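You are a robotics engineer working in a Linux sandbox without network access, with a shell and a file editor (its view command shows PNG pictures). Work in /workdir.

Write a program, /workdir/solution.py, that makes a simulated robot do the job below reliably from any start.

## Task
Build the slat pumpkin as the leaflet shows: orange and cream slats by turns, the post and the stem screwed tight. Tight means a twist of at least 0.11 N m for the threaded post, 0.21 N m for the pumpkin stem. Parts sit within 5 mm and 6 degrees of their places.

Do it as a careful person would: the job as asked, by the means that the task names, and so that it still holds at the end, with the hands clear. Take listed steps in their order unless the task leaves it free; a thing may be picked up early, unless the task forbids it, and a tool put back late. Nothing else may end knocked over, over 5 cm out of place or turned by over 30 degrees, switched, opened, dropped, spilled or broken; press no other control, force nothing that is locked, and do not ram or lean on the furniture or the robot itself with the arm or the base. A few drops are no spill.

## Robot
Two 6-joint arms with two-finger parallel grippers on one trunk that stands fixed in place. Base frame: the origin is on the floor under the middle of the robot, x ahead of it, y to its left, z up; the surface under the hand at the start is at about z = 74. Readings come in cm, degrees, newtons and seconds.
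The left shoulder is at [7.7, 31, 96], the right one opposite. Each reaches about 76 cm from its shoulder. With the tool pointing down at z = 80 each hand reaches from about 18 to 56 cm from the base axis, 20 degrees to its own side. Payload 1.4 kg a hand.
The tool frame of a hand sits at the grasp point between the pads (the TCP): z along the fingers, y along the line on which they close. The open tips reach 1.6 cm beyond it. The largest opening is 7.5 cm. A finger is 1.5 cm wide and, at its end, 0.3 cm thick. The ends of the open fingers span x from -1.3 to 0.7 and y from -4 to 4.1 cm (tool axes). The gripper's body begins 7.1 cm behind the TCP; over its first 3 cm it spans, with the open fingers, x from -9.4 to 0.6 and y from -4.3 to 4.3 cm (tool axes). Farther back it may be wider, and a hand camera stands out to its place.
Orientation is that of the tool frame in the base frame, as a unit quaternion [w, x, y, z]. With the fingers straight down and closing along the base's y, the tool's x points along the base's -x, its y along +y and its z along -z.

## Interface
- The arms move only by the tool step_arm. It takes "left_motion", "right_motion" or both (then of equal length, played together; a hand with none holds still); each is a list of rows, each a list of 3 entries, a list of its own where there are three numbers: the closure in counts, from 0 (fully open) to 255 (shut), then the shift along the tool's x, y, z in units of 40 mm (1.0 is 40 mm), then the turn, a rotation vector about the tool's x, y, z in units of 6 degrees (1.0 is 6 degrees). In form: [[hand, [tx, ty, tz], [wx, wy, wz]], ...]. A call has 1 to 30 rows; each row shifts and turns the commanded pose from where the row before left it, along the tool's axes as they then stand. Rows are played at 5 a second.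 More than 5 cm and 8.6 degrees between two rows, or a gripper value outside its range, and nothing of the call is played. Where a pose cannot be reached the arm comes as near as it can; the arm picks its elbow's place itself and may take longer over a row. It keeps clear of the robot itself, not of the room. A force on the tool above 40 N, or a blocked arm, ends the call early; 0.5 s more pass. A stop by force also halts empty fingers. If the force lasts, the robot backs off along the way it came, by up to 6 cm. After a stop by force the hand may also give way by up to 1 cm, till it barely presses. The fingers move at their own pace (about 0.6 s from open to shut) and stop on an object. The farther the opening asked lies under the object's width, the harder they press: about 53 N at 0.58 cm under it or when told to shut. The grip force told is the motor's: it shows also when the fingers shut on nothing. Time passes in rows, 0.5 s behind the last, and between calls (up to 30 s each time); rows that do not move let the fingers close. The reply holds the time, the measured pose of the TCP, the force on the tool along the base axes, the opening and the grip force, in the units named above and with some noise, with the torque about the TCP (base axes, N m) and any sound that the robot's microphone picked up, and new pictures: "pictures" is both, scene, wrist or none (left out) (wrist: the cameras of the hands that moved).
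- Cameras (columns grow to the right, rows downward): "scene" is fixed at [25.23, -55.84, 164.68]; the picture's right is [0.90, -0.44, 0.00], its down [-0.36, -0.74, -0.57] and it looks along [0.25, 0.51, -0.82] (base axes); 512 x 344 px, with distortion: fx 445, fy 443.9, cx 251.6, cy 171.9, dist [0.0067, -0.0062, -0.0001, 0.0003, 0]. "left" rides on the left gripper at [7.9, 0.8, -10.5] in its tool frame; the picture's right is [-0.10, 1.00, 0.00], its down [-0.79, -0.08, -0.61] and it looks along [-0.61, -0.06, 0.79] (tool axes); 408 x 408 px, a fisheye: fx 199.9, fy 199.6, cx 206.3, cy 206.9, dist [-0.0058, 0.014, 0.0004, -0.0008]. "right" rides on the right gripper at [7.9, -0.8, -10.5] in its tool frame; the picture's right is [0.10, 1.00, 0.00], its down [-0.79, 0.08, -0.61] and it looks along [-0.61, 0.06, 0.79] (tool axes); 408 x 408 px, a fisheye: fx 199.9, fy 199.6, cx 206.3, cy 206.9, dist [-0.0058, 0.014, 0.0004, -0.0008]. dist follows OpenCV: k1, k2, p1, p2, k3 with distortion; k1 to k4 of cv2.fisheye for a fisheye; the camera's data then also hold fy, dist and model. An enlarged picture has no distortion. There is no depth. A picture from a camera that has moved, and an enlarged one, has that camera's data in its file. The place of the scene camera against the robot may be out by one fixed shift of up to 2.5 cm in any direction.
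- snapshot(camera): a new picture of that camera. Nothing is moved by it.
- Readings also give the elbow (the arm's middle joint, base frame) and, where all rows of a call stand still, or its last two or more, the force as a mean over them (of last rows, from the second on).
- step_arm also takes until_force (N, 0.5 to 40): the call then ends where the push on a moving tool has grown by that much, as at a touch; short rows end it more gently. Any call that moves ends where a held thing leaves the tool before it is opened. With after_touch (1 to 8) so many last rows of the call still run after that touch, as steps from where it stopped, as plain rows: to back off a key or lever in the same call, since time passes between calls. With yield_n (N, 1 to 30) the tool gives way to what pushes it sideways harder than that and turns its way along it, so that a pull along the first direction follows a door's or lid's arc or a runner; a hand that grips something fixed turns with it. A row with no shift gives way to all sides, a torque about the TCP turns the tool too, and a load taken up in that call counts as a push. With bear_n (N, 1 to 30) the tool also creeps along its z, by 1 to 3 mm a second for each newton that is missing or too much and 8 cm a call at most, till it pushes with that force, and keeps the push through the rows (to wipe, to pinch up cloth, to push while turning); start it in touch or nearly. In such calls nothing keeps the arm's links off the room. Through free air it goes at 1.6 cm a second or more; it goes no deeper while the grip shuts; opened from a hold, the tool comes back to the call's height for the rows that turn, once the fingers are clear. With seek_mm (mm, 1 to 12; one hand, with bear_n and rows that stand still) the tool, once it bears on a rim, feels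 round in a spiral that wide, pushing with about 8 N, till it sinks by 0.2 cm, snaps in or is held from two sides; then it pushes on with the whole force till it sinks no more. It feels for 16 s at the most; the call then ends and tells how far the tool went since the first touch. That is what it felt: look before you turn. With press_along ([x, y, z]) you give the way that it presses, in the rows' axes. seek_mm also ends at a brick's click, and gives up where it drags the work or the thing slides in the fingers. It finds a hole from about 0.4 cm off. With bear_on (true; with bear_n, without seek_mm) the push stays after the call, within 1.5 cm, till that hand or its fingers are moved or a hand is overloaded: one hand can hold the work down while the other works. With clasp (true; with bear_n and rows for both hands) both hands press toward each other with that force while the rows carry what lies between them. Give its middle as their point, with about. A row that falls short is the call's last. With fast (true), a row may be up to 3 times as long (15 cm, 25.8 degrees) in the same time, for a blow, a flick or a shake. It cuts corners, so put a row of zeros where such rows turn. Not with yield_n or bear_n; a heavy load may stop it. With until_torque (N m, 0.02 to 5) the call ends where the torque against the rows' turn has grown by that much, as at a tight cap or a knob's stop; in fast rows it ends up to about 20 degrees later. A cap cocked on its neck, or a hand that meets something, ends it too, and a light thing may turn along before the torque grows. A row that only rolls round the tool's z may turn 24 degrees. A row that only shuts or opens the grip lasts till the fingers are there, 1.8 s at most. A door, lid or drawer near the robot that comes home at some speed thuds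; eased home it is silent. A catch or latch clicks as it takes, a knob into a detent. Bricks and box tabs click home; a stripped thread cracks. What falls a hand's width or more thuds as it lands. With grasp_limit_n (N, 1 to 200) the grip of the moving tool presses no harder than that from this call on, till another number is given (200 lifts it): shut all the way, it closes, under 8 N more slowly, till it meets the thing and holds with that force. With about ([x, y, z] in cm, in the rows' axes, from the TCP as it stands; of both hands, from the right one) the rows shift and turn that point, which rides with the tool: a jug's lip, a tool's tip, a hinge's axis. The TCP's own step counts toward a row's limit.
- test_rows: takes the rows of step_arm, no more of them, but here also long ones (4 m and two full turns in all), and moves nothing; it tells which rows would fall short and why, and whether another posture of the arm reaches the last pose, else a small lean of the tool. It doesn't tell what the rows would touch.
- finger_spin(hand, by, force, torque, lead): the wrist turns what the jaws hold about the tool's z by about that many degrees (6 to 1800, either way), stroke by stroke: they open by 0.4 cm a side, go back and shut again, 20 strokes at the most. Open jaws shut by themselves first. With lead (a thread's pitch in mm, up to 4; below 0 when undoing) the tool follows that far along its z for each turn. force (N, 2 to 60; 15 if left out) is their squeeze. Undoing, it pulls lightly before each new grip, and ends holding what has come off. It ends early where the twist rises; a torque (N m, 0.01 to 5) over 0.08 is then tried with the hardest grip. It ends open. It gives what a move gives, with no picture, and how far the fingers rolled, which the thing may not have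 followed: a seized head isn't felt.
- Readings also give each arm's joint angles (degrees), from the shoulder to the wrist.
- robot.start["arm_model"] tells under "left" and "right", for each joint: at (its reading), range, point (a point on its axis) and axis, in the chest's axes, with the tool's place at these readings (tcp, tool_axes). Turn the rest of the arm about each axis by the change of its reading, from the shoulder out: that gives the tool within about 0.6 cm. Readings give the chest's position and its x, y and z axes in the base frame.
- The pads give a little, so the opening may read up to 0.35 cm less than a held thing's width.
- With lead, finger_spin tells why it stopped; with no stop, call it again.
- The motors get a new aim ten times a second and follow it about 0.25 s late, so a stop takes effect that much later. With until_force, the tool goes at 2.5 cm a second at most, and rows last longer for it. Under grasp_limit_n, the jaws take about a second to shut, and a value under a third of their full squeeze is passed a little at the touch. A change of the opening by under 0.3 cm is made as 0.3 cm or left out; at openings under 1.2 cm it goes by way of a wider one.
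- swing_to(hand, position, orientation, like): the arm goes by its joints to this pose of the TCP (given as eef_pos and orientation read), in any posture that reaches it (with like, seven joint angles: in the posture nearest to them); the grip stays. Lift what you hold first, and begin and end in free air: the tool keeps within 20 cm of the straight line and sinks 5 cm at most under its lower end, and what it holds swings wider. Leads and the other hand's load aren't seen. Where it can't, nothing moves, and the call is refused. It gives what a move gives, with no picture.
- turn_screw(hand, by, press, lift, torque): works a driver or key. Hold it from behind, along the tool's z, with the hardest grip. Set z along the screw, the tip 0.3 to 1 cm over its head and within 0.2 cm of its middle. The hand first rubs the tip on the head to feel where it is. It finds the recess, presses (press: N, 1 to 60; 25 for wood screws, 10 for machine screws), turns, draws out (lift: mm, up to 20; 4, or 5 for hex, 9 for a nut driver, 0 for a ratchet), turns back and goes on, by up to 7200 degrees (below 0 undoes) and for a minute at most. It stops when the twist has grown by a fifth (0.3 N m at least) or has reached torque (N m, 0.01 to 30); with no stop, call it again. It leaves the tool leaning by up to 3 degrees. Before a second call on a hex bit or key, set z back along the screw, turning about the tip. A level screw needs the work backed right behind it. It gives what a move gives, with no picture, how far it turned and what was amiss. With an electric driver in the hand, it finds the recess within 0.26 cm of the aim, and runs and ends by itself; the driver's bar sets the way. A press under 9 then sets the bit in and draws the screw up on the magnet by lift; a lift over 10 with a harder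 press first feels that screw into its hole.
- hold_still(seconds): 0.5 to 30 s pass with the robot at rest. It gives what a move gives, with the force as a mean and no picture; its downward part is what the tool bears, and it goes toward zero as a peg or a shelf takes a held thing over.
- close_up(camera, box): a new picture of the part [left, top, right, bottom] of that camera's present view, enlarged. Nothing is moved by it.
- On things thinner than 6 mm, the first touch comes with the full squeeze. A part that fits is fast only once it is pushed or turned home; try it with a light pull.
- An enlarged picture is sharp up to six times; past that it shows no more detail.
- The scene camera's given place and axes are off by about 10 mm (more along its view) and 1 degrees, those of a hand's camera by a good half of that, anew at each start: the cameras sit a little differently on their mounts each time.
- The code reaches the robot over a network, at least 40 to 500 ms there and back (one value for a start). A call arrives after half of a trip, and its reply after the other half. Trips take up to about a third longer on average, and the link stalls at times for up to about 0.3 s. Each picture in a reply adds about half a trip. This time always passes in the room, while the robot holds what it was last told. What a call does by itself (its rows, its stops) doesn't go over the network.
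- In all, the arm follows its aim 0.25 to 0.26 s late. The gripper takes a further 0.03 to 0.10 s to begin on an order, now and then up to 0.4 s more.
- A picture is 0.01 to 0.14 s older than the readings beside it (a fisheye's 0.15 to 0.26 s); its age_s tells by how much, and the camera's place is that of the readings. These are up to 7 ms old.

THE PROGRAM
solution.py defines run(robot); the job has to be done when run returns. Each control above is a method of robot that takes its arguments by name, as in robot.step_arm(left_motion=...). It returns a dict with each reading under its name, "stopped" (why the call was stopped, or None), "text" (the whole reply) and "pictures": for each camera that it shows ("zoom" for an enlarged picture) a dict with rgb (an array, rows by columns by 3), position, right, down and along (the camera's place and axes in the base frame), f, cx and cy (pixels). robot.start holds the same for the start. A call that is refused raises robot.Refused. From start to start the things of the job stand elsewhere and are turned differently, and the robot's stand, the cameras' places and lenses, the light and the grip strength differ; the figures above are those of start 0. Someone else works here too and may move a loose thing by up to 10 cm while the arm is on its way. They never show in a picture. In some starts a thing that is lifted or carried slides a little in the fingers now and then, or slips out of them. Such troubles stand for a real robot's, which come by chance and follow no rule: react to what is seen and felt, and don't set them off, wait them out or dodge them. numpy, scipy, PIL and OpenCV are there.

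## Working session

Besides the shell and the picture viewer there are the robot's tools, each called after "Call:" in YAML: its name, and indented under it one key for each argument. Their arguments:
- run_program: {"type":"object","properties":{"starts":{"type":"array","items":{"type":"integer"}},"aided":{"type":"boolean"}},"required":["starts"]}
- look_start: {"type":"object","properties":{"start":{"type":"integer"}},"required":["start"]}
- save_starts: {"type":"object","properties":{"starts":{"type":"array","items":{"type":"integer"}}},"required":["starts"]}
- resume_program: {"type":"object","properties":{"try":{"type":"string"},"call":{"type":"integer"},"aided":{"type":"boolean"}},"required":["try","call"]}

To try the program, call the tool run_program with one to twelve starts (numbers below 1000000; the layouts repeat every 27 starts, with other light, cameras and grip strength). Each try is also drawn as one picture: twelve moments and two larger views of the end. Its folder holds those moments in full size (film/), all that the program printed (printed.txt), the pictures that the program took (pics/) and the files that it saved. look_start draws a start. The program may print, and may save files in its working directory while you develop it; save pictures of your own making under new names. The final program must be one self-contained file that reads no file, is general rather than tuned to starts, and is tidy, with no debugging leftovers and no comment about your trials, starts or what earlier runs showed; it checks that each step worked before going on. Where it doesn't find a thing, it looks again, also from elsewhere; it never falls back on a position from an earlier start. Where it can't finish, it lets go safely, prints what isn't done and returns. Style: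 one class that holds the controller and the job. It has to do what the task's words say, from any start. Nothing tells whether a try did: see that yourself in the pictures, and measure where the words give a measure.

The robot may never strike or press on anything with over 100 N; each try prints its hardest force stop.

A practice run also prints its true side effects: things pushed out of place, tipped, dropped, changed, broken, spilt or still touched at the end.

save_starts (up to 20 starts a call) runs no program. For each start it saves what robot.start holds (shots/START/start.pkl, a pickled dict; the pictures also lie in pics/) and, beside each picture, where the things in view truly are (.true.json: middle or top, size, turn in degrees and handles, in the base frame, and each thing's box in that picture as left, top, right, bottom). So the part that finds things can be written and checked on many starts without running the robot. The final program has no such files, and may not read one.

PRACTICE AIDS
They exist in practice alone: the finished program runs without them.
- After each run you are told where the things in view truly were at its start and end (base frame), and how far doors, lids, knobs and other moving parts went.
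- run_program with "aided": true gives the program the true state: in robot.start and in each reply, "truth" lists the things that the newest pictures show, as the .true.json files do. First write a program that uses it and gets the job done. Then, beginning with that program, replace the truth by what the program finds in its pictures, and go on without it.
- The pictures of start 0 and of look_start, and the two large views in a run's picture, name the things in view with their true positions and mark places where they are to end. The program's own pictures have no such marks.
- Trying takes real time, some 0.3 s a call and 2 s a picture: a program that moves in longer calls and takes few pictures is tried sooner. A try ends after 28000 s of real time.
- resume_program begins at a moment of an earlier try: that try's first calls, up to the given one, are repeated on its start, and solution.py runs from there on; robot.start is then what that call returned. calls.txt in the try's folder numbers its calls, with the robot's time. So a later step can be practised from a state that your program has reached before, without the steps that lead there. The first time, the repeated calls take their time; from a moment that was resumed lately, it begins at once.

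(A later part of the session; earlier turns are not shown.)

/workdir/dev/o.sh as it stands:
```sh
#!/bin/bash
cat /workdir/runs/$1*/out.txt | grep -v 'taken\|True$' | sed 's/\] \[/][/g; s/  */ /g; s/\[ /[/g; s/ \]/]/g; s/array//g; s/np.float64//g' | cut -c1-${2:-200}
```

```bash
cd /workdir; dev/o.sh 022 | cut -d' ' -f3-
```

```text
1 0 [0.21 0.03 -0.25][-0.09 0.09 -0.4][0.35 0.07 0.05][-0.02 0.01 -0.] lead [-0.3 -0.3 -0.6 0.7 0. -0.1] ++++x+
1 0 [0.24 -0.07 -0.22][0.13 0.16 -0.44][0.21 0.17 0.02][-0.02 0.01 -0.01] lead [-0.2 -0.4 -0.5 0.5 -0.2 -0.] ++++++
1 0 [0.1 0.05 -0.26][-0.13 0.19 -0.37][0.11 0.11 0.][-0.01 -0.01 -0.01] lead [-0.4 -0.1 -0.7 0.6 -0. -0.2] x+++++
1 0 [0.15 0.07 -0.34][0.03 0.08 -0.18][0.2 0.17 -0.15][-0.03 0. -0.01] lead [-0.3 -0. -0.4 0.3 -0.2 -0.4] +++++x
1 1 [0.16 -0.11 -0.22][-0.05 0.13 -0.33][0.13 0.05 0.03][-0.01 0.01 -0.02] lead [-0.4 -0.5 -0.2 0.1 -0.2 -0.5] x++++x
1 1 [0.07 0.29 -0.5][0.06 0.13 -0.45][0.21 0.05 0.07][-0. 0.03 -0.02] lead [-0.3 -0.6 -0.3 0.4 -0.2 -0.3] ++++++
1 1 [0.21 -0.16 -0.17][0.03 0.15 -0.38][0.39 -0.05 0.03][0. 0.01 -0.01] lead [-0.2 -0.4 -0.5 0.4 -0.1 -0.3] ++++x+
1 1 [0.28 0.11 -0.33][-0.02 0.14 -0.35][0.09 0.11 -0.19][0. 0.01 -0.01] lead [-0.4 -0.4 -0.4 0.3 -0.2 -0.4] x++++x
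1 2 [0.11 -0.05 -0.26][-0.01 0.17 -0.38][0.18 0.01 -0.04][-0. 0.01 -0.01] lead [-0.3 -0.5 -0.3 0.2 -0.1 -0.3] ++++++
1 2 [0.22 -0.1 -0.31][-0.02 0.16 -0.27][0.15 0.13 -0.21][-0. 0.01 -0.01] lead [-0.4 -0.3 -0.3 0.1 -0.2 -0.4] x++++x
1 2 [0.03 0.05 -0.21][-0.14 -0. -0.27][0.05 0.09 -0.03][0.01 0.01 -0.03] lead [-0.5 -0.4 -0.1 0.2 -0.1 -0.6] x++++x
1 2 [0.17 -0.17 -0.13][-0.03 0.1 -0.27][0.08 0.01 -0.08][0. 0.01 -0.01] lead [-0.4 -0.5 -0. 0. -0.2 -0.5] x++++x
7 0 [0.86 0.04 -0.57][0.08 -0.08 -1.12][0.59 0.11 1.2][0.01 0.01 -0.02] lead [-0.3 -1.1 -0.3 0.3 -0.5 0.] +xxxx+
7 0 [0.78 0.15 -0.44][0.17 -0.11 -0.79][0.32 0.06 0.36][-0.04 -0.02 -0.01] lead [-0.2 -0.1 -1.4 0.9 -0.1 0.2] +xxx+x
7 0 [0.76 0.23 -0.85][0.48 -0.06 -0.69][0.13 0.05 0.51][-0. -0.01 -0.02] lead [-0.4 -1.6 1.6 -0.6 -0.2 -0.1] +xxx++
7 0 [0.65 0.27 -1.05][0.24 -0.15 -0.84][0.25 0.23 0.6][-0.01 0.01 0.] lead [-0.2 0.1 -1.8 1.3 0.1 -0.] +xxxx+
7 1 [0.72 0.12 -0.55][0.15 -0.28 -0.9][0.29 0.41 0.7][0.01 0.01 0.01] lead [-0.3 -0.7 -0.9 0.5 -0. 0.] ++++x+
7 1 [0.76 0.19 -0.67][0.45 -0.2 -0.44][-0.2 0.12 0.15][0.04 0.03 0.01] lead [-0.4 -0.8 0.6 -0.2 0. 0.] ++++x+
7 1 [0.59 0.17 -0.87][0.71 0.41 -0.55][-0.15 -0.55 0.33][0.02 0.03 0.01] lead [-0.3 -1. 0.9 0.5 -0.6 0.4] ++++xx
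7 1 [0.35 -0.06 -0.77][0.64 0.04 -0.37][-0.01 0.17 0.28][-0.03 -0.02 -0.02] lead [-0.3 -0.8 1.1 -0.1 0. -0.1] +xxxx+
7 2 [0.5 0.12 -0.87][0.61 0.16 -0.29][-0.08 -0.19 0.24][0.02 0.01 -0.01] lead [-0.2 -0.3 0.4 0.3 -0.1 -0.] +xxx++
7 2 [0.58 0.34 -0.88][0.12 -0.06 -0.62][0.47 0.15 0.47][-0.04 -0.01 -0.03] lead [-0.2 -0.2 -0.9 0.5 -0.2 0.1] +xxx++
7 2 [0.84 0.36 -0.15][0.17 -0.14 -0.84][0.2 -0.02 0.52][-0.01 0.04 0.01] lead [-0.2 -1.1 0.3 -0.1 -0. 0.3] +xxx+x
7 2 [0.46 0.19 -1.01][0.19 -0.09 -0.84][0.62 0.23 0.99][-0.02 0.04 -0.] lead [-0.3 -0.8 -0.2 0.2 -0.2 0.1] +xxx++
5 0 [0.14 0.1 -0.1][0.39 0.01 -0.18][-0.27 -0.06 -0.01][-0.01 -0.02 -0.01] lead [-0.4 -0.1 -0.3 0.4 0.1 -0.] ++++x+
5 0 [0.07 0.2 0.02][0.2 0.1 -0.15][-0.23 -0.2 0.07][-0. -0.01 -0.01] lead [-0.2 -0.4 0. 0.2 -0. -0.] ++++x+
5 0 [0.08 0.21 0.02][0.26 0.14 0.14][-0.21 -0.2 -0.23][-0. -0.03 0.] lead [-0.2 0.1 0.3 -0.1 0.1 -0.1] +x++x+
5 0 [0. 0.21 0.01][0.12 0.03 -0.15][0.07 -0.11 0.][-0. -0.01 -0.01] lead [-0.2 -0.2 -0.2 0.3 -0.1 -0.] ++++++
5 1 [0.06 0.24 -0.03][0.14 0.05 -0.18][-0.09 -0.08 0.04][-0.01 -0.02 -0.01] lead [-0.1 -0.2 -0.3 0.4 0. 0.3] ++++x+
5 1 [0.13 0.11 0.06][0.25 -0.06 -0.27][-0.23 0.09 0.07][-0.03 -0.13 -0.1] lead [-0.1 -0.6 0.2 -0.1 0.2 0.2] +x++x+
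5 1 [-0.07 0.25 -0.04][0.06 0.2 0.1][0.02 -0.36 -0.42][-0.01 0.04 -0.01] lead [-0.2 -0. 0.3 0. -0.3 0.1] +x++++
5 1 [0.12 0.3 0.08][0.17 -0.09 -0.46][-0.07 -0.02 0.08][-0. -0.02 0.01] lead [-0. -0.8 -0. 0.2 0.2 -0.] +x++x+
5 2 [0.01 0.36 0.13][0.27 0.08 -0.15][-0.14 -0.06 -0.14][0.02 -0.1 -0.08] lead [-0.1 -0.1 -0.1 0.3 0.3 -0.] +x++x+
5 2 [0.05 -0.12 -0.45][0.31 0.01 -0.32][-0.14 0. 0.04][-0. -0.01 -0.01] lead [-0.2 -0.3 -0.3 0.4 0.2 -0.] +x++x+
5 2 [0.04 0.26 -0.09][0.12 -0.02 -0.15][0.1 -0.06 -0.09][-0. -0.01 -0.01] lead [-0.3 -0.3 0.1 0. -0.4 -0.1] +x++x+
5 2 [-0.01 0.04 -0.05][0.19 -0.14 -0.37][-0.03 0.18 0.15][-0.01 -0.01 0.] lead [-0.2 -0.6 -0.1 0.2 0. -0.1] +x++x+
```

```bash
cd /workdir; ls; ls dev; cat dev/a_head.py
```

```text
__pycache__
dev
m1.png
m2.png
mont.py
pics
runs
shots
solution.py
start0
005_start24.pkl
005_start6.pkl
a_head.py
b_core.py
base.py
e1.py
e10.py
e11.py
e12.py
e13.py
e14.py
e15.py
e16.py
e17.py
e2.py
e3.py
e4.py
e5.py
e6.py
e7.py
e8.py
e9.py
e_slats.py
mk.sh
o.sh
off.py
p_prep.txt
sh.sh
sol.py
t1.py
t10.py
t11.py
t12.py
t13.py
t14.py
t15.py
t16.py
t17.py
t18.py
t19.py
t2.py
t20.py
t21.py
t22.py
t3.py
t4.py
t5.py
t6.py
t7.py
t8.py
t9.py
vis.py
z_dev.py
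"""Builds the slat pumpkin: disc, post, five orange slats, five cream slats, leaf cap, stem.

Lengths are in cm and angles in degrees. Poses are 4 x 4 matrices in the base frame.
"""
from types import SimpleNamespace

import cv2
import numpy as np
from scipy.optimize import least_squares
from scipy.spatial.transform import Rotation

# The arms.
JOINTS = [0, 1, 3, 4, 5, 6]                                 # the real ones among the seven readings
FRICTION = np.array([0.27, 0.8, 0.65, 0.65, 0.66, 0.45])    # how far a moving joint trails its aim
STIFFNESS = np.array([1.4, 1.4, 1.4, 0.175, 0.175, 0.175])  # N m for a degree between aim and motor
SLACK = np.array([0.16, 0.07, 0.02, 0.02, 0.06, 0.05])      # how far a link trails its motor
FINGER_END = (0.68, 0.16, 1.58)                             # tool x, y beyond the pad, z
FINGER_HULL = [(x, y, z) for z, back, thick in ((1.7, -1.3, 0.4), (-7.0, -5.0, 2.2))
               for x in (back, 0.75) for y in (0.0, thick)]
CAMERA_PLACE = (7.92, 0.75, -10.46)                         # on the left hand; the right is mirrored
UP = np.array([0.0, 0.0, 1.0])

# The kit.
TABLE = 74.0
DISC_TOP = 76.4
DISC_RADIUS = 7.4
SLOT_INNER, SLOT_OUTER, SLOT_WIDTH = 2.38, 5.02, 0.64
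POST_RADIUS, POST_LENGTH, STUD_RADIUS = 0.95, 13.0, 0.4
LOWER_STUD, UPPER_STUD = 1.2, 2.3                           # how far they stand out of the disc and the post
RACK_TOP, RACK_PITCH = 76.0, 4.1
SLAT_CORNERS = [                                            # from the disc's axis and top, without the tab
    (1.12, 0.0), (6.32, 0.0), (7.32, 0.55), (8.17, 1.55), (8.82, 3.1), (9.22, 4.9), (9.32, 6.5), (9.17, 8.3),
    (8.72, 9.7), (8.12, 10.8), (7.32, 11.7), (6.42, 12.3), (5.52, 12.55), (4.62, 12.45), (3.72, 12.1),
    (3.02, 11.6), (2.07, 11.6), (2.07, 12.65), (1.92, 12.8), (1.12, 12.8)]
TAB_CORNER = np.array([4.85, 0.0, -1.3])                    # the outer end of the tab's underside

# The way of working.
WORK_SPOT = np.array([32.5, 0.0, DISC_TOP])
SLAT_GRIP, SLAT_PITCH = np.array([5.8, 0.0, 10.2]), 20.0    # where the fingers take a slat, and their lean
CLEAR = 93.0                                                # a height above all that stands on the table


def turn(vector):
    """The rotation matrix of a rotation vector."""
    return cv2.Rodrigues(np.radians(np.asarray(vector, float)))[0]


def turn_vector(rotation):
    return np.degrees(Rotation.from_matrix(rotation[:3, :3]).as_rotvec())


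def frame(place=(0, 0, 0), rotation=None):
    pose = np.eye(4)
    pose[:3, 3] = place
    if rotation is not None:
        pose[:3, :3] = rotation
    return pose


def upright(place, yaw=0.0):
    return frame(place, turn([0, 0, yaw]))


def tool_pose(place, yaw, pitch):
    """Fingers down, leaning forward by pitch, with the camera looking along the heading yaw."""
    return frame(place, turn([0, 0, yaw]) @ turn([0, -pitch, 0]) @ np.diag([-1.0, 1.0, -1.0]))


def inverse(pose):
    return frame(-pose[:3, :3].T @ pose[:3, 3], pose[:3, :3].T)


def carry(pose, points):
    return np.asarray(points, float) @ pose[:3, :3].T + pose[:3, 3]


def shifted(pose, shift):
    return frame(pose[:3, 3] + shift, pose[:3, :3])


def turned(pose, vector, pivot):
    """The pose turned about a point; both are given in the base frame."""
    rotation = turn(vector)
    return frame(pivot + rotation @ (pose[:3, 3] - pivot), rotation @ pose[:3, :3])


def nudged(pose, step):
    """The pose after a small shift and turn along its own axes."""
    return pose @ frame(step[:3], turn(step[3:]))


def gap(pose, goal):
    """The shift and the turn that lead from one pose to another, along the base axes."""
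    return np.r_[goal[:3, 3] - pose[:3, 3], turn_vector(goal[:3, :3] @ pose[:3, :3].T)]


def heading(vector):
    return np.degrees(np.arctan2(vector[1], vector[0]))


def outward(yaw):
    return np.array([np.cos(np.radians(yaw)), np.sin(np.radians(yaw)), 0.0])


def wrap(angle, period=360.0):
    return (angle + period / 2) % period - period / 2


def length(vector):
    return float(np.linalg.norm(vector))


def circle(middle, radius, count=16):
    return np.asarray(middle, float) + radius * np.array([outward(a) for a in np.arange(count) * 360 / count])


def tool_at(arm, angles, jacobian=False):
    """Forward kinematics; on request also the tool's motion for a degree of each joint."""
    rotation, shift, axes, points = np.eye(3), np.zeros(3), [], []
    for axis, point, change in zip(arm.axes, arm.points, angles - arm.rest):
        axes.append(rotation @ axis)
        points.append(rotation @ point + shift)
        rotation = rotation @ turn(axis * change)
        shift = points[-1] - rotation @ point
    pose = frame(shift, rotation) @ arm.rest_pose
    if not jacobian:
        return pose
    axes = np.array(axes)
    return pose, np.vstack([np.radians(np.cross(axes, pose[:3, 3] - np.array(points))).T, axes.T])


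def angles_for(arm, goal, near):
    """Inverse kinematics; None where the pose is out of the arm's reach."""
    angles = np.array(near, float)
    for _ in range(40):
        pose, jacobian = tool_at(arm, angles, True)
        miss = gap(pose, goal)
        if np.abs(miss).max() < 1e-3:
            return angles
        step = np.linalg.solve(jacobian.T @ jacobian + 1e-4 * np.eye(6), jacobian.T @ miss)
        angles += step * min(1.0, 20 / np.abs(step).max())
        angles[2] = max(angles[2], 14.0)
    return None


def droop(arm, angles):
    """How far the hand's weight bends the two wrist joints past their motors."""
    pose, jacobian = tool_at(arm, angles, True)
    lever = pose[:3, :3] @ [-3.9, 0.0, -12.0]
    sinking = -(np.degrees(jacobian[2]) + np.cross(jacobian[3:].T, lever)[:, 2])
    torque = 0.12 * sinking
    return np.array([0, 0, 0, 0.43, 0, 0]) * torque + np.array([0, 0, 0, 0.25, 0.16, 0]) * np.tanh(torque / 0.1)


def make_view(picture, pose=None):
    """A picture with its lens and the pose of its camera."""
    if pose is None:
        axes = np.array([picture['right'], picture['down'], picture['along']], float).T
        pose = frame(picture['position'], Rotation.from_matrix(axes).as_matrix())
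    rgb = np.asarray(picture['rgb'], np.float32)
    return SimpleNamespace(
        rgb=rgb, hidden=np.zeros(rgb.shape[:2], np.uint8), pose=pose, model=picture.get('model'),
        focal=np.array([picture['f'], picture.get('fy', picture['f'])], float),
        centre=np.array([picture['cx'], picture['cy']], float),
        bend=np.array(picture.get('dist', [0, 0, 0, 0]), float))


def project(view, points):
    local = (np.asarray(points, float) - view.pose[:3, 3]) @ view.pose[:3, :3]
    k = view.bend
    if view.model == 'fisheye':
        aside = np.hypot(local[..., :1], local[..., 1:2]) + 1e-9
        angle = np.arctan2(aside, local[..., 2:])
        a = angle ** 2
        flat = local[..., :2] / aside * angle * (1 + a * (k[0] + a * (k[1] + a * (k[2] + a * k[3]))))
    else:
        flat = local[..., :2] / np.maximum(local[..., 2:], 1e-3)
        a = np.minimum((flat ** 2).sum(-1, keepdims=True), 2.0)
        flat = flat * (1 + a * (k[0] + a * k[1]))
    return flat * view.focal + view.centre


def in_picture(view, pixels, margin=2):
    height, width = view.rgb.shape[:2]
    inside = ((pixels >= margin) & (pixels <= [width - 1 - margin, height - 1 - margin])).all(-1)
    if view.model == 'fisheye':
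        inside &= np.linalg.norm(pixels - view.centre, axis=-1) < 1.08 * view.focal[0]
    return inside


def sample(image, pixels):
    flat = pixels.reshape(-1, 2).astype(np.float32)
    padded = np.vstack([flat, np.zeros((-len(flat) % 1024, 2), np.float32)]).reshape(-1, 1024, 2)
    values = cv2.remap(image, padded[..., 0], padded[..., 1], cv2.INTER_LINEAR, borderMode=cv2.BORDER_REPLICATE)
    return values.reshape((-1,) + image.shape[2:])[:len(flat)].reshape(pixels.shape[:-1] + image.shape[2:])


def level_grid(middle, half, step):
    """A square of points on a level plane, x along the rows and y along the columns."""
    marks = np.arange(-round(half / step), round(half / step) + 1) * step
    x, y = np.meshgrid(marks, marks, indexing='ij')
    return np.asarray(middle, float) + np.stack([x, y, 0 * x], -1)


def slot_pattern(yaw, step, scale):
    grid = level_grid([0, 0, 0], 6.0, step) / scale
    radius = np.hypot(grid[..., 0], grid[..., 1])
    off = np.radians(wrap(np.degrees(np.arctan2(grid[..., 1], grid[..., 0])) - yaw, 36))
    along, across = radius * np.cos(off), np.abs(radius * np.sin(off))
    slots = (along > SLOT_INNER) & (along < SLOT_OUTER) & (across < SLOT_WIDTH / 2 + 0.03)
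    slots = cv2.GaussianBlur(slots.astype(np.float32), (0, 0), 0.12 / step)
    face = (radius > 1.2) & (radius < 5.9)
    return ((slots - slots[face].mean()) * face).astype(np.float32)


def find_slots(view, middle, half, step=0.12):
    """Searches a level square for the disc's ten dark slots. Gives a score and the disc's pose."""
    grid = level_grid(middle, half + 6.0, step)
    pixels = project(view, grid)
    grey = sample(view.rgb.mean(-1), pixels)
    kernel = cv2.getStructuringElement(cv2.MORPH_ELLIPSE, (int(1.4 / step) | 1,) * 2)
    dark = np.clip(1 - (grey + 3) / (cv2.morphologyEx(grey, cv2.MORPH_CLOSE, kernel) + 3), 0, 0.6)
    dark = (dark * in_picture(view, pixels)).astype(np.float32)
    best, eye = (-1.0, None), view.pose[:3, 3]
    for scale in (0.93, 1.0, 1.07):
        for yaw in np.arange(0.0, 36.0, 3.0):
            pattern = slot_pattern(yaw, step, scale)
            match = cv2.matchTemplate(dark, pattern, cv2.TM_CCORR) / np.maximum(pattern, 0).sum()
            row, column = np.unravel_index(match.argmax(), match.shape)
            if match[row, column] > best[0]:
                place = grid[row + len(pattern) // 2, column + len(pattern) // 2]
                best = float(match[row, column]), upright(eye + (place - eye) / scale, yaw)
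    return best


def prism(corners, low, high, spacing=0.45):
    """The edges of an upright prism: a row for each point on them, with its place, the way along
    the edge and the normals of the two faces that meet there. The corners run counter-clockwise."""
    corners = np.array([[x, y, 0.0] for x, y, *_ in corners])
    sides = np.roll(corners, -1, 0) - corners
    normals = np.cross(sides, UP) / np.linalg.norm(sides, axis=1, keepdims=True)
    rows = []

    def edge(start, span, first, second, least=1):
        count = max(least, round(length(span) / spacing))
        rows.extend([start + span * (k + 0.5) / count, span / length(span), first, second] for k in range(count))

    for corner, side, normal, before in zip(corners, sides, normals, np.roll(normals, 1, 0)):
        edge(corner + high * UP, side, normal, UP)
        edge(corner + low * UP, side, normal, -UP)
        edge(corner + low * UP, (high - low) * UP, normal, before, 3)
    return np.array(rows)


def moved_edges(pose, edges):
    edges = edges @ pose[:3, :3].T
    edges[:, 0] += pose[:3, 3]
    return edges


def rod(radius, low, high, spacing=0.45):
    return prism(circle([0, 0, 0], radius, 24), low, high, spacing)


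def slot_edges(slots):
    """The rims of these slots of the disc, in the form that prism gives."""
    rows = []
    for slot in slots:
        rims = [([along, side * SLOT_WIDTH / 2, 0], [0, side, 0])
                for along in np.linspace(SLOT_INNER + 0.25, SLOT_OUTER - 0.25, 7) for side in (1, -1)]
        rims += [([along, across, 0], [side, 0, 0])
                 for across in (-0.13, 0.0, 0.13) for along, side in ((SLOT_INNER, -1), (SLOT_OUTER, 1))]
        rows += [np.array([point, np.cross(way, UP), UP + 0.01 * np.array(way), -UP]) @ turn([0, 0, 36 * slot]).T
                 for point, way in rims]
    return np.array(rows)


def on_outline(edges, eye):
    """Which points of the edges lie on the thing's outline, seen from eye (in the thing's frame)."""
    rays = eye[..., None, :] - edges[:, 0]
    return (rays * edges[:, 2]).sum(-1) * (rays * edges[:, 3]).sum(-1) < 0


def tints(view):
    """Brightness, red against blue and green against both, on a scale that the light does not change."""
    red, green, blue = np.moveaxis(np.log(view.rgb + 14), -1, 0)
    return np.dstack([(red + green + blue) / 3, 1.2 * (red - blue), 2.0 * green - red - blue])


def cover(view, points):
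    """Notes that the picture shows nothing but some other thing within the hull of these points."""
    local = (points - view.pose[:3, 3]) @ view.pose[:3, 2]
    pixels = project(view, points[local > 0.5])
    if len(pixels) > 2:
        hull = cv2.convexHull(np.round(np.clip(pixels, -5000, 5000)).astype(np.int32))
        cv2.fillConvexPoly(view.hidden, hull, 1)
        cv2.polylines(view.hidden, [hull], True, 1, 5)


def in_sight(view, pixels, margin=3):
    columns, rows = np.moveaxis(np.clip(np.round(pixels), 0, np.array(view.hidden.shape[::-1]) - 1).astype(int), -1, 0)
    return in_picture(view, pixels, margin) & (view.hidden[rows, columns] == 0)


def outline_scores(view, edges, poses, blur):
    """For each pose, how well the thing's outline lies on edges of the picture (0 to 1)."""
    poses = np.asarray(poses)
    scale = view.focal[0] / np.median(np.linalg.norm(poses[:, :3, 3] - view.pose[:3, 3], axis=1))
    sigma = max(0.8, blur * scale)
    smooth = cv2.GaussianBlur(tints(view), (0, 0), sigma) * sigma * 2.5
    slopes = [np.gradient(smooth, axis=axis) for axis in (1, 0)]
    scores = []
    for part in np.array_split(poses, 1 + len(poses) * len(edges) // 400000):
        eyes = np.einsum('mi,mij->mj', view.pose[:3, 3] - part[:, :3, 3], part[:, :3, :3])
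        which, edge = np.nonzero(on_outline(edges, eyes))
        points, tangents = np.einsum('nij,nkj->kni', part[which, :3, :3], edges[edge, :2])
        points += part[which, :3, 3]
        pixels = project(view, points)
        along = (project(view, points + 0.01 * tangents) - pixels) * 100 / scale
        weight = np.linalg.norm(along, axis=1) + 1e-9
        x, y = (along / weight[:, None]).T[:, :, None]
        right, down = (sample(slope, pixels) for slope in slopes)
        step = np.linalg.norm(y * right - x * down, axis=1) - 1.5 * np.linalg.norm(x * right + y * down, axis=1)
        seen = weight * in_sight(view, pixels)
        total, whole = np.bincount(which, seen, len(part)), np.bincount(which, weight, len(part))
        scores.append(np.bincount(which, seen * np.tanh(np.maximum(step, 0) / 0.2), len(part))
                      / np.maximum(total, 0.35 * whole + 1e-9))
    return np.concatenate(scores)


def poses_about(pose, x=0.0, y=0.0, yaw=0.0, step=0.2, yaw_step=3.0):
    """Poses up to so far from this one along its own x and y and about its own z."""
    def marks(reach, step):
        return np.arange(-round(reach / step), round(reach / step) + 1) * step
    poses = np.array([pose @ upright([0, 0, 0], angle) for angle in marks(yaw, yaw_step)])
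    shifts = np.array([[a, b, 0] for a in marks(x, step) for b in marks(y, step)]) @ pose[:3, :3].T
    poses = np.repeat(poses[None], len(shifts), 0)
    poses[:, :, :3, 3] += shifts[:, None]
    return poses.reshape(-1, 4, 4)


def trace_edges(view, image, points, normals, tangents, reach):
    """Finds the nearest step in the image beside each point of an outline.

    A grey image has to grow brighter along the normal; in a colour image any step counts.
    Gives the pixels found, the outline's normals in the picture and the steps' heights.
    """
    pixels = project(view, points)
    along = project(view, points + 0.01 * tangents) - pixels
    along /= np.linalg.norm(along, axis=1, keepdims=True) + 1e-12
    across = np.c_[-along[:, 1], along[:, 0]]
    across *= np.where(((project(view, points + 0.01 * normals) - pixels) * across).sum(1) < 0, -1, 1)[:, None]
    marks = np.arange(-reach - 1, reach + 1.01, 0.5)
    spots = (pixels[:, None, None] + marks[None, :, None, None] * across[:, None, None]
             + np.array([-1.0, 0.0, 1.0])[None, None, :, None] * along[:, None, None])
    profile = sample(image, spots).mean(2)
    steps = profile[:, 2:] - profile[:, :-2]
    if steps.ndim == 3:
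        steps = np.linalg.norm(steps, axis=2)
    marks = marks[1:-1]
    peak = np.clip((steps * np.exp(-0.5 * (marks / (1.2 * reach)) ** 2)).argmax(1), 1, len(marks) - 2)
    before, height, after = (steps[np.arange(len(peak)), peak + k] for k in (-1, 0, 1))
    offset = marks[peak] + 0.5 * np.clip(0.5 * (before - after) / np.minimum(before - 2 * height + after, -1e-6), -1, 1)
    return pixels + offset[:, None] * across, across, np.maximum(height, 0)


def fit_outline(view, edges, guess, spread, reaches=(0.3, 0.2, 0.12, 0.12), pivot=(0, 0, 0), dark=False):
    """Fits a thing's pose to the edges in a picture.

    spread tells how far the pose may be from the guess, as a shift along and a turn about the
    thing's own axes at the pivot; dark, that the thing is darker than what lies around it. Gives
    the pose, the share of its outline that lies on an edge and the doubt left in each of the six ways.
    """
    spread, back = np.asarray(spread, float), frame(-np.asarray(pivot, float))
    guess, edges = guess @ frame(pivot), moved_edges(back, edges)
    image = cv2.GaussianBlur(view.rgb.mean(-1) if dark else view.rgb, (0, 0), 0.7)
    change, share, information = np.zeros(6), 0.0, np.zeros((6, 6))
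    for reach in reaches:
        pose = nudged(guess, change)
        outline = edges[on_outline(edges, carry(inverse(pose), view.pose[:3, 3]))]
        outline = outline[in_sight(view, project(view, carry(pose, outline[:, 0])), 5)]
        if len(outline) < 8:
            return pose @ back, 0.0, spread
        points, placed = outline[:, 0], carry(pose, outline[:, 0])
        reach = max(2, round(reach * view.focal[0] / np.median(np.linalg.norm(placed - view.pose[:3, 3], axis=1))))
        normals, tangents = (outline[:, 2] + outline[:, 3]) @ pose[:3, :3].T, outline[:, 1] @ pose[:3, :3].T
        found, across, height = trace_edges(view, image, placed, normals, tangents, reach)
        trust = np.clip(height / (np.percentile(height, 60 if dark else 40) + 1e-6), 0, 1) ** 2

        def misses(step):
            return ((project(view, carry(nudged(guess, step), points)) - found) * across).sum(1)

        for _ in range(4):
            miss = misses(change)
            jacobian = np.array([(misses(change + 1e-3 * e) - miss) / 1e-3 for e in np.eye(6)]).T
            weight = trust / (1 + (miss / max(0.5, reach / 4)) ** 2)
            information = jacobian.T @ (jacobian * weight[:, None]) + np.diag(spread ** -2)
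            change = change - np.linalg.solve(information, jacobian.T @ (weight * miss) + change / spread ** 2)
        share = float(((np.abs(misses(change)) < max(1.0, reach / 4)) & (trust > 0.05)).mean())
    return nudged(guess, change) @ back, share, np.sqrt(np.diag(np.linalg.inv(information)))


def finger_ends(view):
    """The pixels of the two open fingers' ends in an enlarged picture, or None."""
    grey = cv2.GaussianBlur(view.rgb.mean(-1), (0, 0), 0.8)[:200]
    grey = cv2.resize(grey, None, fx=4, fy=4, interpolation=cv2.INTER_CUBIC)
    ends = []
    for start in (0, grey.shape[1] // 2):
        half = grey[:, start:start + grey.shape[1] // 2]
        finger, ground = np.percentile(half[-80:], 5), np.median(half[:half.shape[0] // 2])
        if ground < 1.25 * finger:
            return None
        _, labels, stats, _ = cv2.connectedComponentsWithStats((half < (finger + ground) / 2).astype(np.uint8))
        rows, columns = np.nonzero(labels == 1 + stats[1:, cv2.CC_STAT_AREA].argmax())
        end = rows < rows.min() + 12
        if rows.min() == 0 or np.ptp(columns[end]) > 80:
            return None
        ends.append([(start + columns[end].mean() + 0.5) / 4 - 0.5, (rows.min() + 0.5) / 4 - 0.5])
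    return np.array(ends)


SLAT_EDGES = moved_edges(frame(rotation=turn([90, 0, 0])), prism(SLAT_CORNERS, -0.3, 0.3, 0.6))
SLAT_FOOT_EDGES = prism([(1.12, -0.3), (1.3, -0.3), (1.3, 0.3), (1.12, 0.3)], 0, 12.8, 0.08)
SLAT_FOOT_EDGES = SLAT_FOOT_EDGES[(SLAT_FOOT_EDGES[:, 0, 2] < 0.9) & (SLAT_FOOT_EDGES[:, 0, 0] < 1.31)]
DISC_EDGES = prism(circle([0, 0, 0], DISC_RADIUS, 48), TABLE - DISC_TOP, -0.2, 1.0)
POST_EDGES = np.vstack([rod(POST_RADIUS, 0, POST_LENGTH), rod(STUD_RADIUS, POST_LENGTH, POST_LENGTH + UPPER_STUD)])


def slat_colour(view, pose):
    """Orange or cream, by the narrow faces along the slat's top."""
    pixels = project(view, carry(pose, [[x, 0, z] for x, z in SLAT_CORNERS[10:]]))
    return 'orange' if np.median(sample(tints(view), pixels)[:, 1]) > 0.85 else 'cream'


def closure_for(width):
    return int(round(np.clip(255 * (1 - width / 7.5), 0, 255)))
```

```bash
cd /workdir; cat dev/b_core.py
```

```text
class PumpkinBuilder:
    """The controller of both arms, and the job."""

    def __init__(self, robot):
        self.robot = robot
        self.reading = robot.start
        self.left, self.right = self.make_arm('left', 1), self.make_arm('right', -1)
        self.disc = None        # the disc's pose, at the middle of its top
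        self.disc_stays = []    # x, y and yaw of each place where the disc has been seen at rest
        self.sightings = []
        self.post_set = False
        self.racked = []        # the slats that wait in the racks
        self.filled = {}        # the colour of the slat in each filled slot

    # ---- The arms ----

    def make_arm(self, name, side):
        start = self.robot.start
        model, chest = start['arm_model'][name], np.array(start['chest position'], float)
        axes = np.array(model['axis'], float)[JOINTS]
        rest_pose = frame(chest + model['tcp'], Rotation.from_matrix(np.array(model['tool_axes']).T).as_matrix())
        lens = make_view(start['pictures'][name])
        mount = frame(np.array(CAMERA_PLACE) * [1, side, 1], rest_pose[:3, :3].T @ lens.pose[:3, :3])
        arm = SimpleNamespace(
            name=name, side=side, rest=np.array(model['at'], float)[JOINTS], rest_pose=rest_pose,
            axes=axes / np.linalg.norm(axes, axis=1, keepdims=True), points=chest + np.array(model['point'])[JOINTS],
            limits=np.array(model['range'], float)[JOINTS].T, lens=lens, drawn_mount=mount, mount=mount,
            offsets=np.zeros(6), foot=np.zeros(3), errors=np.zeros(15), finger_sights=[], way=np.zeros(6), closure=0)
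        arm.motors = arm.rest.copy()
        arm.aim = arm.rest.copy()
        arm.ahead = angles_for(arm, tool_pose([37, 30 * side, 88], 0, 0), [0, 25, 85, 55, 90, 0])
        return arm

    def call(self, control, **arguments):
        reply = getattr(self.robot, control)(**arguments)
        if 'left_eef_pos' in reply:
            self.reading = reply
            for arm in (self.left, self.right):
                arm.motors = self.read_motors(arm)
        return reply

    def read_motors(self, arm):
        """The motor angles, refined by the finer reading of the tool's pose."""
        angles = np.array(self.reading[arm.name + '_joint angles'], float)[JOINTS]
        w, x, y, z = self.reading[arm.name + '_orientation']
        read = frame(self.reading[arm.name + '_eef_pos'], Rotation.from_quat([x, y, z, w]).as_matrix())
        pose, jacobian = tool_at(arm, angles, True)
        weights = np.array([1, 1, 1, 0.2, 0.2, 0.2]) / 0.015
        system = np.vstack([jacobian * weights[:, None], np.eye(6) / 0.04])
        return angles + np.linalg.lstsq(system, np.r_[gap(pose, read) * weights, np.zeros(6)], rcond=None)[0]

    def width(self, arm):
        return self.reading[arm.name + '_width']

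    def bent(self, arm):
        """The links' angles but for the joints' constant offsets."""
        return arm.motors + droop(arm, arm.motors) - SLACK * arm.way

    def hand(self, arm):
        """Where the tool truly is."""
        return shifted(tool_at(arm, self.bent(arm) + arm.offsets), arm.foot)

    def motors_for(self, arm, pose, margin=1.5):
        """The motor angles that truly bring the tool to this pose, or None."""
        swing = heading(pose[:3, 3] - arm.points[0])
        roll = wrap(heading(pose[:3, :3] @ [-1, 0, 1]) - swing)
        links = angles_for(arm, shifted(pose, -arm.foot), [-arm.side * swing, 25, 85, 55, 90, arm.side * roll])
        if links is None:
            return None
        motors = links - droop(arm, links) - arm.offsets
        inside = (motors > arm.limits[0] + margin).all() and (motors < arm.limits[1] - margin).all()
        return motors if inside and motors[2] > 18 else None

    def within_reach(self, arm, pose, pivot=None, margin=2.0):
        """The pose itself or, leaning away from the shoulder about the pivot, the nearest one in reach."""
        pivot = pose[:3, 3] if pivot is None else pivot
        axis = np.cross(outward(heading(pose[:3, 3] - arm.points[0])), UP)
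        for lean in range(0, 61, 2):
            leaning = turned(pose, axis * lean, pivot)
            if self.motors_for(arm, leaning, margin) is not None:
                return leaning
        raise RuntimeError(f'the {arm.name} arm does not reach {np.round(pose[:3, 3], 1)}')

    def play(self, arm, aims, rest=0, **options):
        """Sends the arm's aim through these motor angles, a row for each."""
        poses = [tool_at(arm, aim) for aim in [arm.aim] + list(aims)]
        rows = []
        for here, there in zip(poses, poses[1:]):
            step = inverse(here) @ there
            rows.append([arm.closure, (step[:3, 3] / 4).tolist(), (turn_vector(step) / 6).tolist()])
        rows += [[arm.closure, [0, 0, 0], [0, 0, 0]]] * rest
        for first in range(0, len(rows), 30):
            before = arm.motors
            reply = self.call('step_arm', **{arm.name + '_motion': rows[first:first + 30]}, **options)
            if reply['stopped'] or 'out of reach' in reply['text'] or 'bear_n' in options:
                moved = np.abs(arm.motors - before) > 0.15
                arm.way = np.where(moved, np.sign(arm.motors - before), arm.way)
                arm.aim = arm.motors.copy()
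                return reply
        if len(aims):
            arm.aim = np.array(aims[-1])
        return reply

    def follow(self, arm, goals, pace=2.5, rest=1, lead=0.0, **options):
        """Takes the motors through these angles, aiming ahead of each by its friction and by lead."""
        aims, here, last_aim = [], arm.motors, arm.aim
        for goal in goals:
            change = gap(tool_at(arm, here), tool_at(arm, goal))
            count = int(np.ceil(max(length(change[:3]) / pace, length(change[3:]) / 6.0,
                                    np.abs(goal - here).max() / 7.0, 1e-3)))
            moving = np.abs(goal - here) > 0.04
            arm.way = np.where(moving, np.sign(goal - here), arm.way)
            for k in range(1, count + 1):
                aim = here + (goal - here) * k / count + arm.way * FRICTION + lead
                change = gap(tool_at(arm, last_aim), tool_at(arm, aim))
                parts = int(np.ceil(max(length(change[:3]) / 4.5, length(change[3:]) / 8.0, 1e-3)))
                aims += [last_aim + (aim - last_aim) * n / parts for n in range(1, parts + 1)]
                last_aim = aim
            here = goal
        return self.play(arm, aims, rest, **options)

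    def need_motors(self, arm, pose):
        motors = self.motors_for(arm, pose)
        if motors is None:
            raise RuntimeError(f'the {arm.name} arm does not reach {np.round(pose[:3, 3], 1)}')
        return motors

    def swing(self, arm, *poses, **options):
        """Goes through these poses by the joints."""
        return self.follow(arm, [self.need_motors(arm, pose) for pose in poses], **options)

    def glide(self, arm, *poses, pace=1.5, start=None, **options):
        """Goes through these poses on straight lines, leaning where the arm's reach asks for it."""
        here, path = self.hand(arm) if start is None else start, []
        for pose in poses:
            change = gap(here, pose)
            count = int(np.ceil(max(length(change[:3]) / pace, length(change[3:]) / 5.5, 1e-3)))
            for k in range(1, count + 1):
                part = change * k / count
                path.append(self.within_reach(arm, frame(here[:3, 3] + part[:3], turn(part[3:]) @ here[:3, :3])))
            here = pose
        return self.swing(arm, *path, pace=1.2 * pace, **options)

    def settle(self, arm, pose, point=(0, 0, 0), tolerance=0.08, tries=8):
        """Creeps the joints till this point of the tool is where the pose puts it. Gives what is left."""
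        goal = self.need_motors(arm, pose)
        for attempt in range(tries + 1):
            hand = self.hand(arm)
            miss = carry(pose, point) - carry(hand, point)
            left = max(length(miss * [1, 1, 0.5]), length(gap(hand, pose)[3:]) / 8)
            if left < tolerance or attempt == tries:
                return left
            wanted = goal + SLACK * arm.way - arm.motors
            wanted[np.abs(wanted) < 0.05 + SLACK * (np.sign(wanted) != arm.way)] = 0
            way = np.where(wanted == 0, arm.way, np.sign(wanted))
            onward = arm.aim + 0.8 * wanted + 0.04 * np.sign(wanted)
            back = arm.motors + wanted + 0.6 * way * FRICTION
            arm.way, aim = way, np.where(way == arm.way, onward, back)
            if 'out of reach' in self.play(arm, [np.clip(aim, arm.motors - 3, arm.motors + 3)], rest=1)['text']:
                return left

    def push_lead(self, arm, point, force):
        """How far the aim has to lead the motors for this point of the tool to push with this force."""
        pose, jacobian = tool_at(arm, arm.motors, True)
        motion = np.degrees(jacobian[:3]).T + np.cross(jacobian[3:].T, pose[:3, :3] @ point)
        return motion @ force / 100 / STIFFNESS

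    def ease(self, arm, aim, rows=3, **options):
        """Brings the aim evenly to these motor angles."""
        return self.play(arm, [arm.aim + (aim - arm.aim) * (k + 1) / rows for k in range(rows)], rest=1, **options)

    def set_fingers(self, arm, width, force=200):
        """Opens to this width, or shuts (0) with this force."""
        arm.closure = closure_for(width)
        self.play(arm, [], rest=1, grasp_limit_n=force)
        self.play(arm, [], rest=2)
        return self.width(arm)

    # ---- The cameras and their calibration ----

    def camera(self, arm):
        return self.hand(arm) @ arm.mount

    def close_up(self, arm, points, border=10):
        """An enlarged picture, from this hand, of the part that shows these points."""
        arm.lens.pose = self.camera(arm)
        pixels = project(arm.lens, points)
        size = np.array(arm.lens.rgb.shape[1::-1])
        low = np.clip(pixels.min(0) - border, 0, size - 40)
        high = np.clip(pixels.max(0) + border, low + 40, size)
        reply = self.call('close_up', camera=arm.name, box=[int(v) for v in (*low, *high)])
        view = make_view(reply['pictures']['zoom'], self.camera(arm))
        hand, half = self.hand(arm), self.width(arm) / 2
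        for side in (1, -1):
            cover(view, carry(hand, [[x, side * (half + y), z] for x, y, z in FINGER_HULL]))
        cover(view, carry(hand, [[x, y, -6.5] for x in (-9, 1) for y in (-5, 5)]))
        return view

    def sight_fingers(self, arm):
        """Notes where the open fingers' ends show in the hand's camera."""
        view = make_view(self.call('close_up', camera=arm.name, box=[136, 160, 276, 300])['pictures']['zoom'])
        ends = finger_ends(view)
        if ends is None:
            return False
        flat = (ends - view.centre) / view.focal
        sight = self.width(arm), flat
        if np.abs(self.finger_misses(arm.drawn_mount, *sight)).max() > 1.8:
            return False
        arm.finger_sights.append(sight)
        return True

    @staticmethod
    def finger_misses(mount, width, flat):
        x, beyond, z = FINGER_END
        local = carry(inverse(mount), [[x, side * (width / 2 + beyond), z] for side in (-1, 1)])
        return ((local[:, :2] / local[:, 2:] - flat) * local[:, 2:]).ravel()

    def sight_disc(self, arm, doubt=2.5):
        """Measures the disc's pose by its slots, as this hand's camera sees it. None if it is not there."""
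        middle = self.disc[:3, 3]
        view = self.close_up(arm, circle(middle, 5.5 + doubt), 4)
        score, pose = find_slots(view, middle, doubt + 1.0)
        if score < 0.2:
            return None
        pose, share, doubts = fit_outline(view, slot_edges(range(10)), pose, [3, 3, 3, 8, 8, 8],
                                          (0.45, 0.3, 0.2, 0.12, 0.12), dark=True)
        if share < 0.45:
            return None
        self.sightings.append(SimpleNamespace(
            arm=arm, angles=self.bent(arm), seen=inverse(view.pose) @ pose, stay=len(self.disc_stays) - 1,
            noise=np.hypot(0.4 * doubts, [0.05, 0.05, 0.08, 0.13, 0.13, 0.08])))
        return pose

    def disc_moved(self, pose):
        """Begins a new stay of the disc, at about this pose."""
        self.disc = pose
        self.disc_stays.append(np.r_[pose[:2, 3], heading(pose[:3, 0])])

    @staticmethod
    def apply_errors(arm, errors):
        """The tool's reading is nearly true straight ahead; the arm's foot makes up for the offsets there."""
        arm.errors, arm.offsets, arm.mount = errors, errors[:6], nudged(arm.drawn_mount, errors[6:12])
        arm.foot = errors[12:] + tool_at(arm, arm.ahead)[:3, 3] - tool_at(arm, arm.ahead + arm.offsets)[:3, 3]

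    @staticmethod
    def sighted_pose(sighting):
        arm = sighting.arm
        return shifted(tool_at(arm, sighting.angles + arm.offsets), arm.foot) @ arm.mount @ sighting.seen

    def calibrate(self):
        """Fits joint offsets, camera mounts and the disc's places to all that has been sighted."""
        arms = (self.left, self.right)
        usual = np.tile([0.6, 0.8, 1.0, 3.0, 1.5, 2.5, 0.5, 0.5, 0.9, 0.7, 0.7, 0.7, 0.3, 0.3, 0.2], 2)
        stays = np.array(self.disc_stays).reshape(-1, 3)
        for index, sighting in {s.stay: s for s in self.sightings}.items():
            stays[index, 2] += wrap(heading(self.sighted_pose(sighting)[:3, 0]) - stays[index, 2], 36)

        def misses(values):
            parts = [values[:30] / usual, (values[30:] - stays.ravel()) / 30]
            for arm, errors in zip(arms, values[:30].reshape(2, 15)):
                self.apply_errors(arm, errors)
                parts += [self.finger_misses(arm.mount, *sight) / 0.015 for sight in arm.finger_sights]
            for sighting in self.sightings:
                x, y, yaw = values[30 + 3 * sighting.stay:][:3]
                seen = self.sighted_pose(sighting)
                parts.append(np.r_[seen[:3, 3] - [x, y, DISC_TOP], np.degrees(seen[:2, 2]),
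                                   wrap(heading(seen[:3, 0]) - yaw, 36)] / sighting.noise)
            return np.concatenate(parts)

        values = np.r_[self.left.errors, self.right.errors, stays.ravel()]
        weights = np.ones(len(misses(values)))
        for _ in range(3):
            values = least_squares(lambda v: misses(v) * weights, values, method='lm', max_nfev=4 * len(values)).x
            weights = (1 + (misses(values) / 3) ** 2) ** -0.5
        self.disc_stays = list(values[30:].reshape(-1, 3))
        if self.disc_stays:
            x, y, yaw = self.disc_stays[-1]
            self.disc = upright([x, y, DISC_TOP], yaw)
        return misses(values)

    # ---- Places for the hands ----

    def park_pose(self, arm):
        return tool_pose([26, 38 * arm.side, 99], 0, 15)

    def viewing_pose(self, arm, place, yaw, pitch, height, dip=22.0):
        """A pose at this height from which the camera sees the place clear of the fingers."""
        pose = tool_pose([0, 0, height], yaw, pitch)
        eye = carry(pose, CAMERA_PLACE)
        slope = np.tan(np.radians(pitch + 37.6 - dip))
        spot = eye + (eye[2] - place[2]) * slope * outward(yaw)
        return shifted(pose, (place - spot) * [1, 1, 0])

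    def facing(self, arm, place):
        return heading(place - arm.points[0])
```

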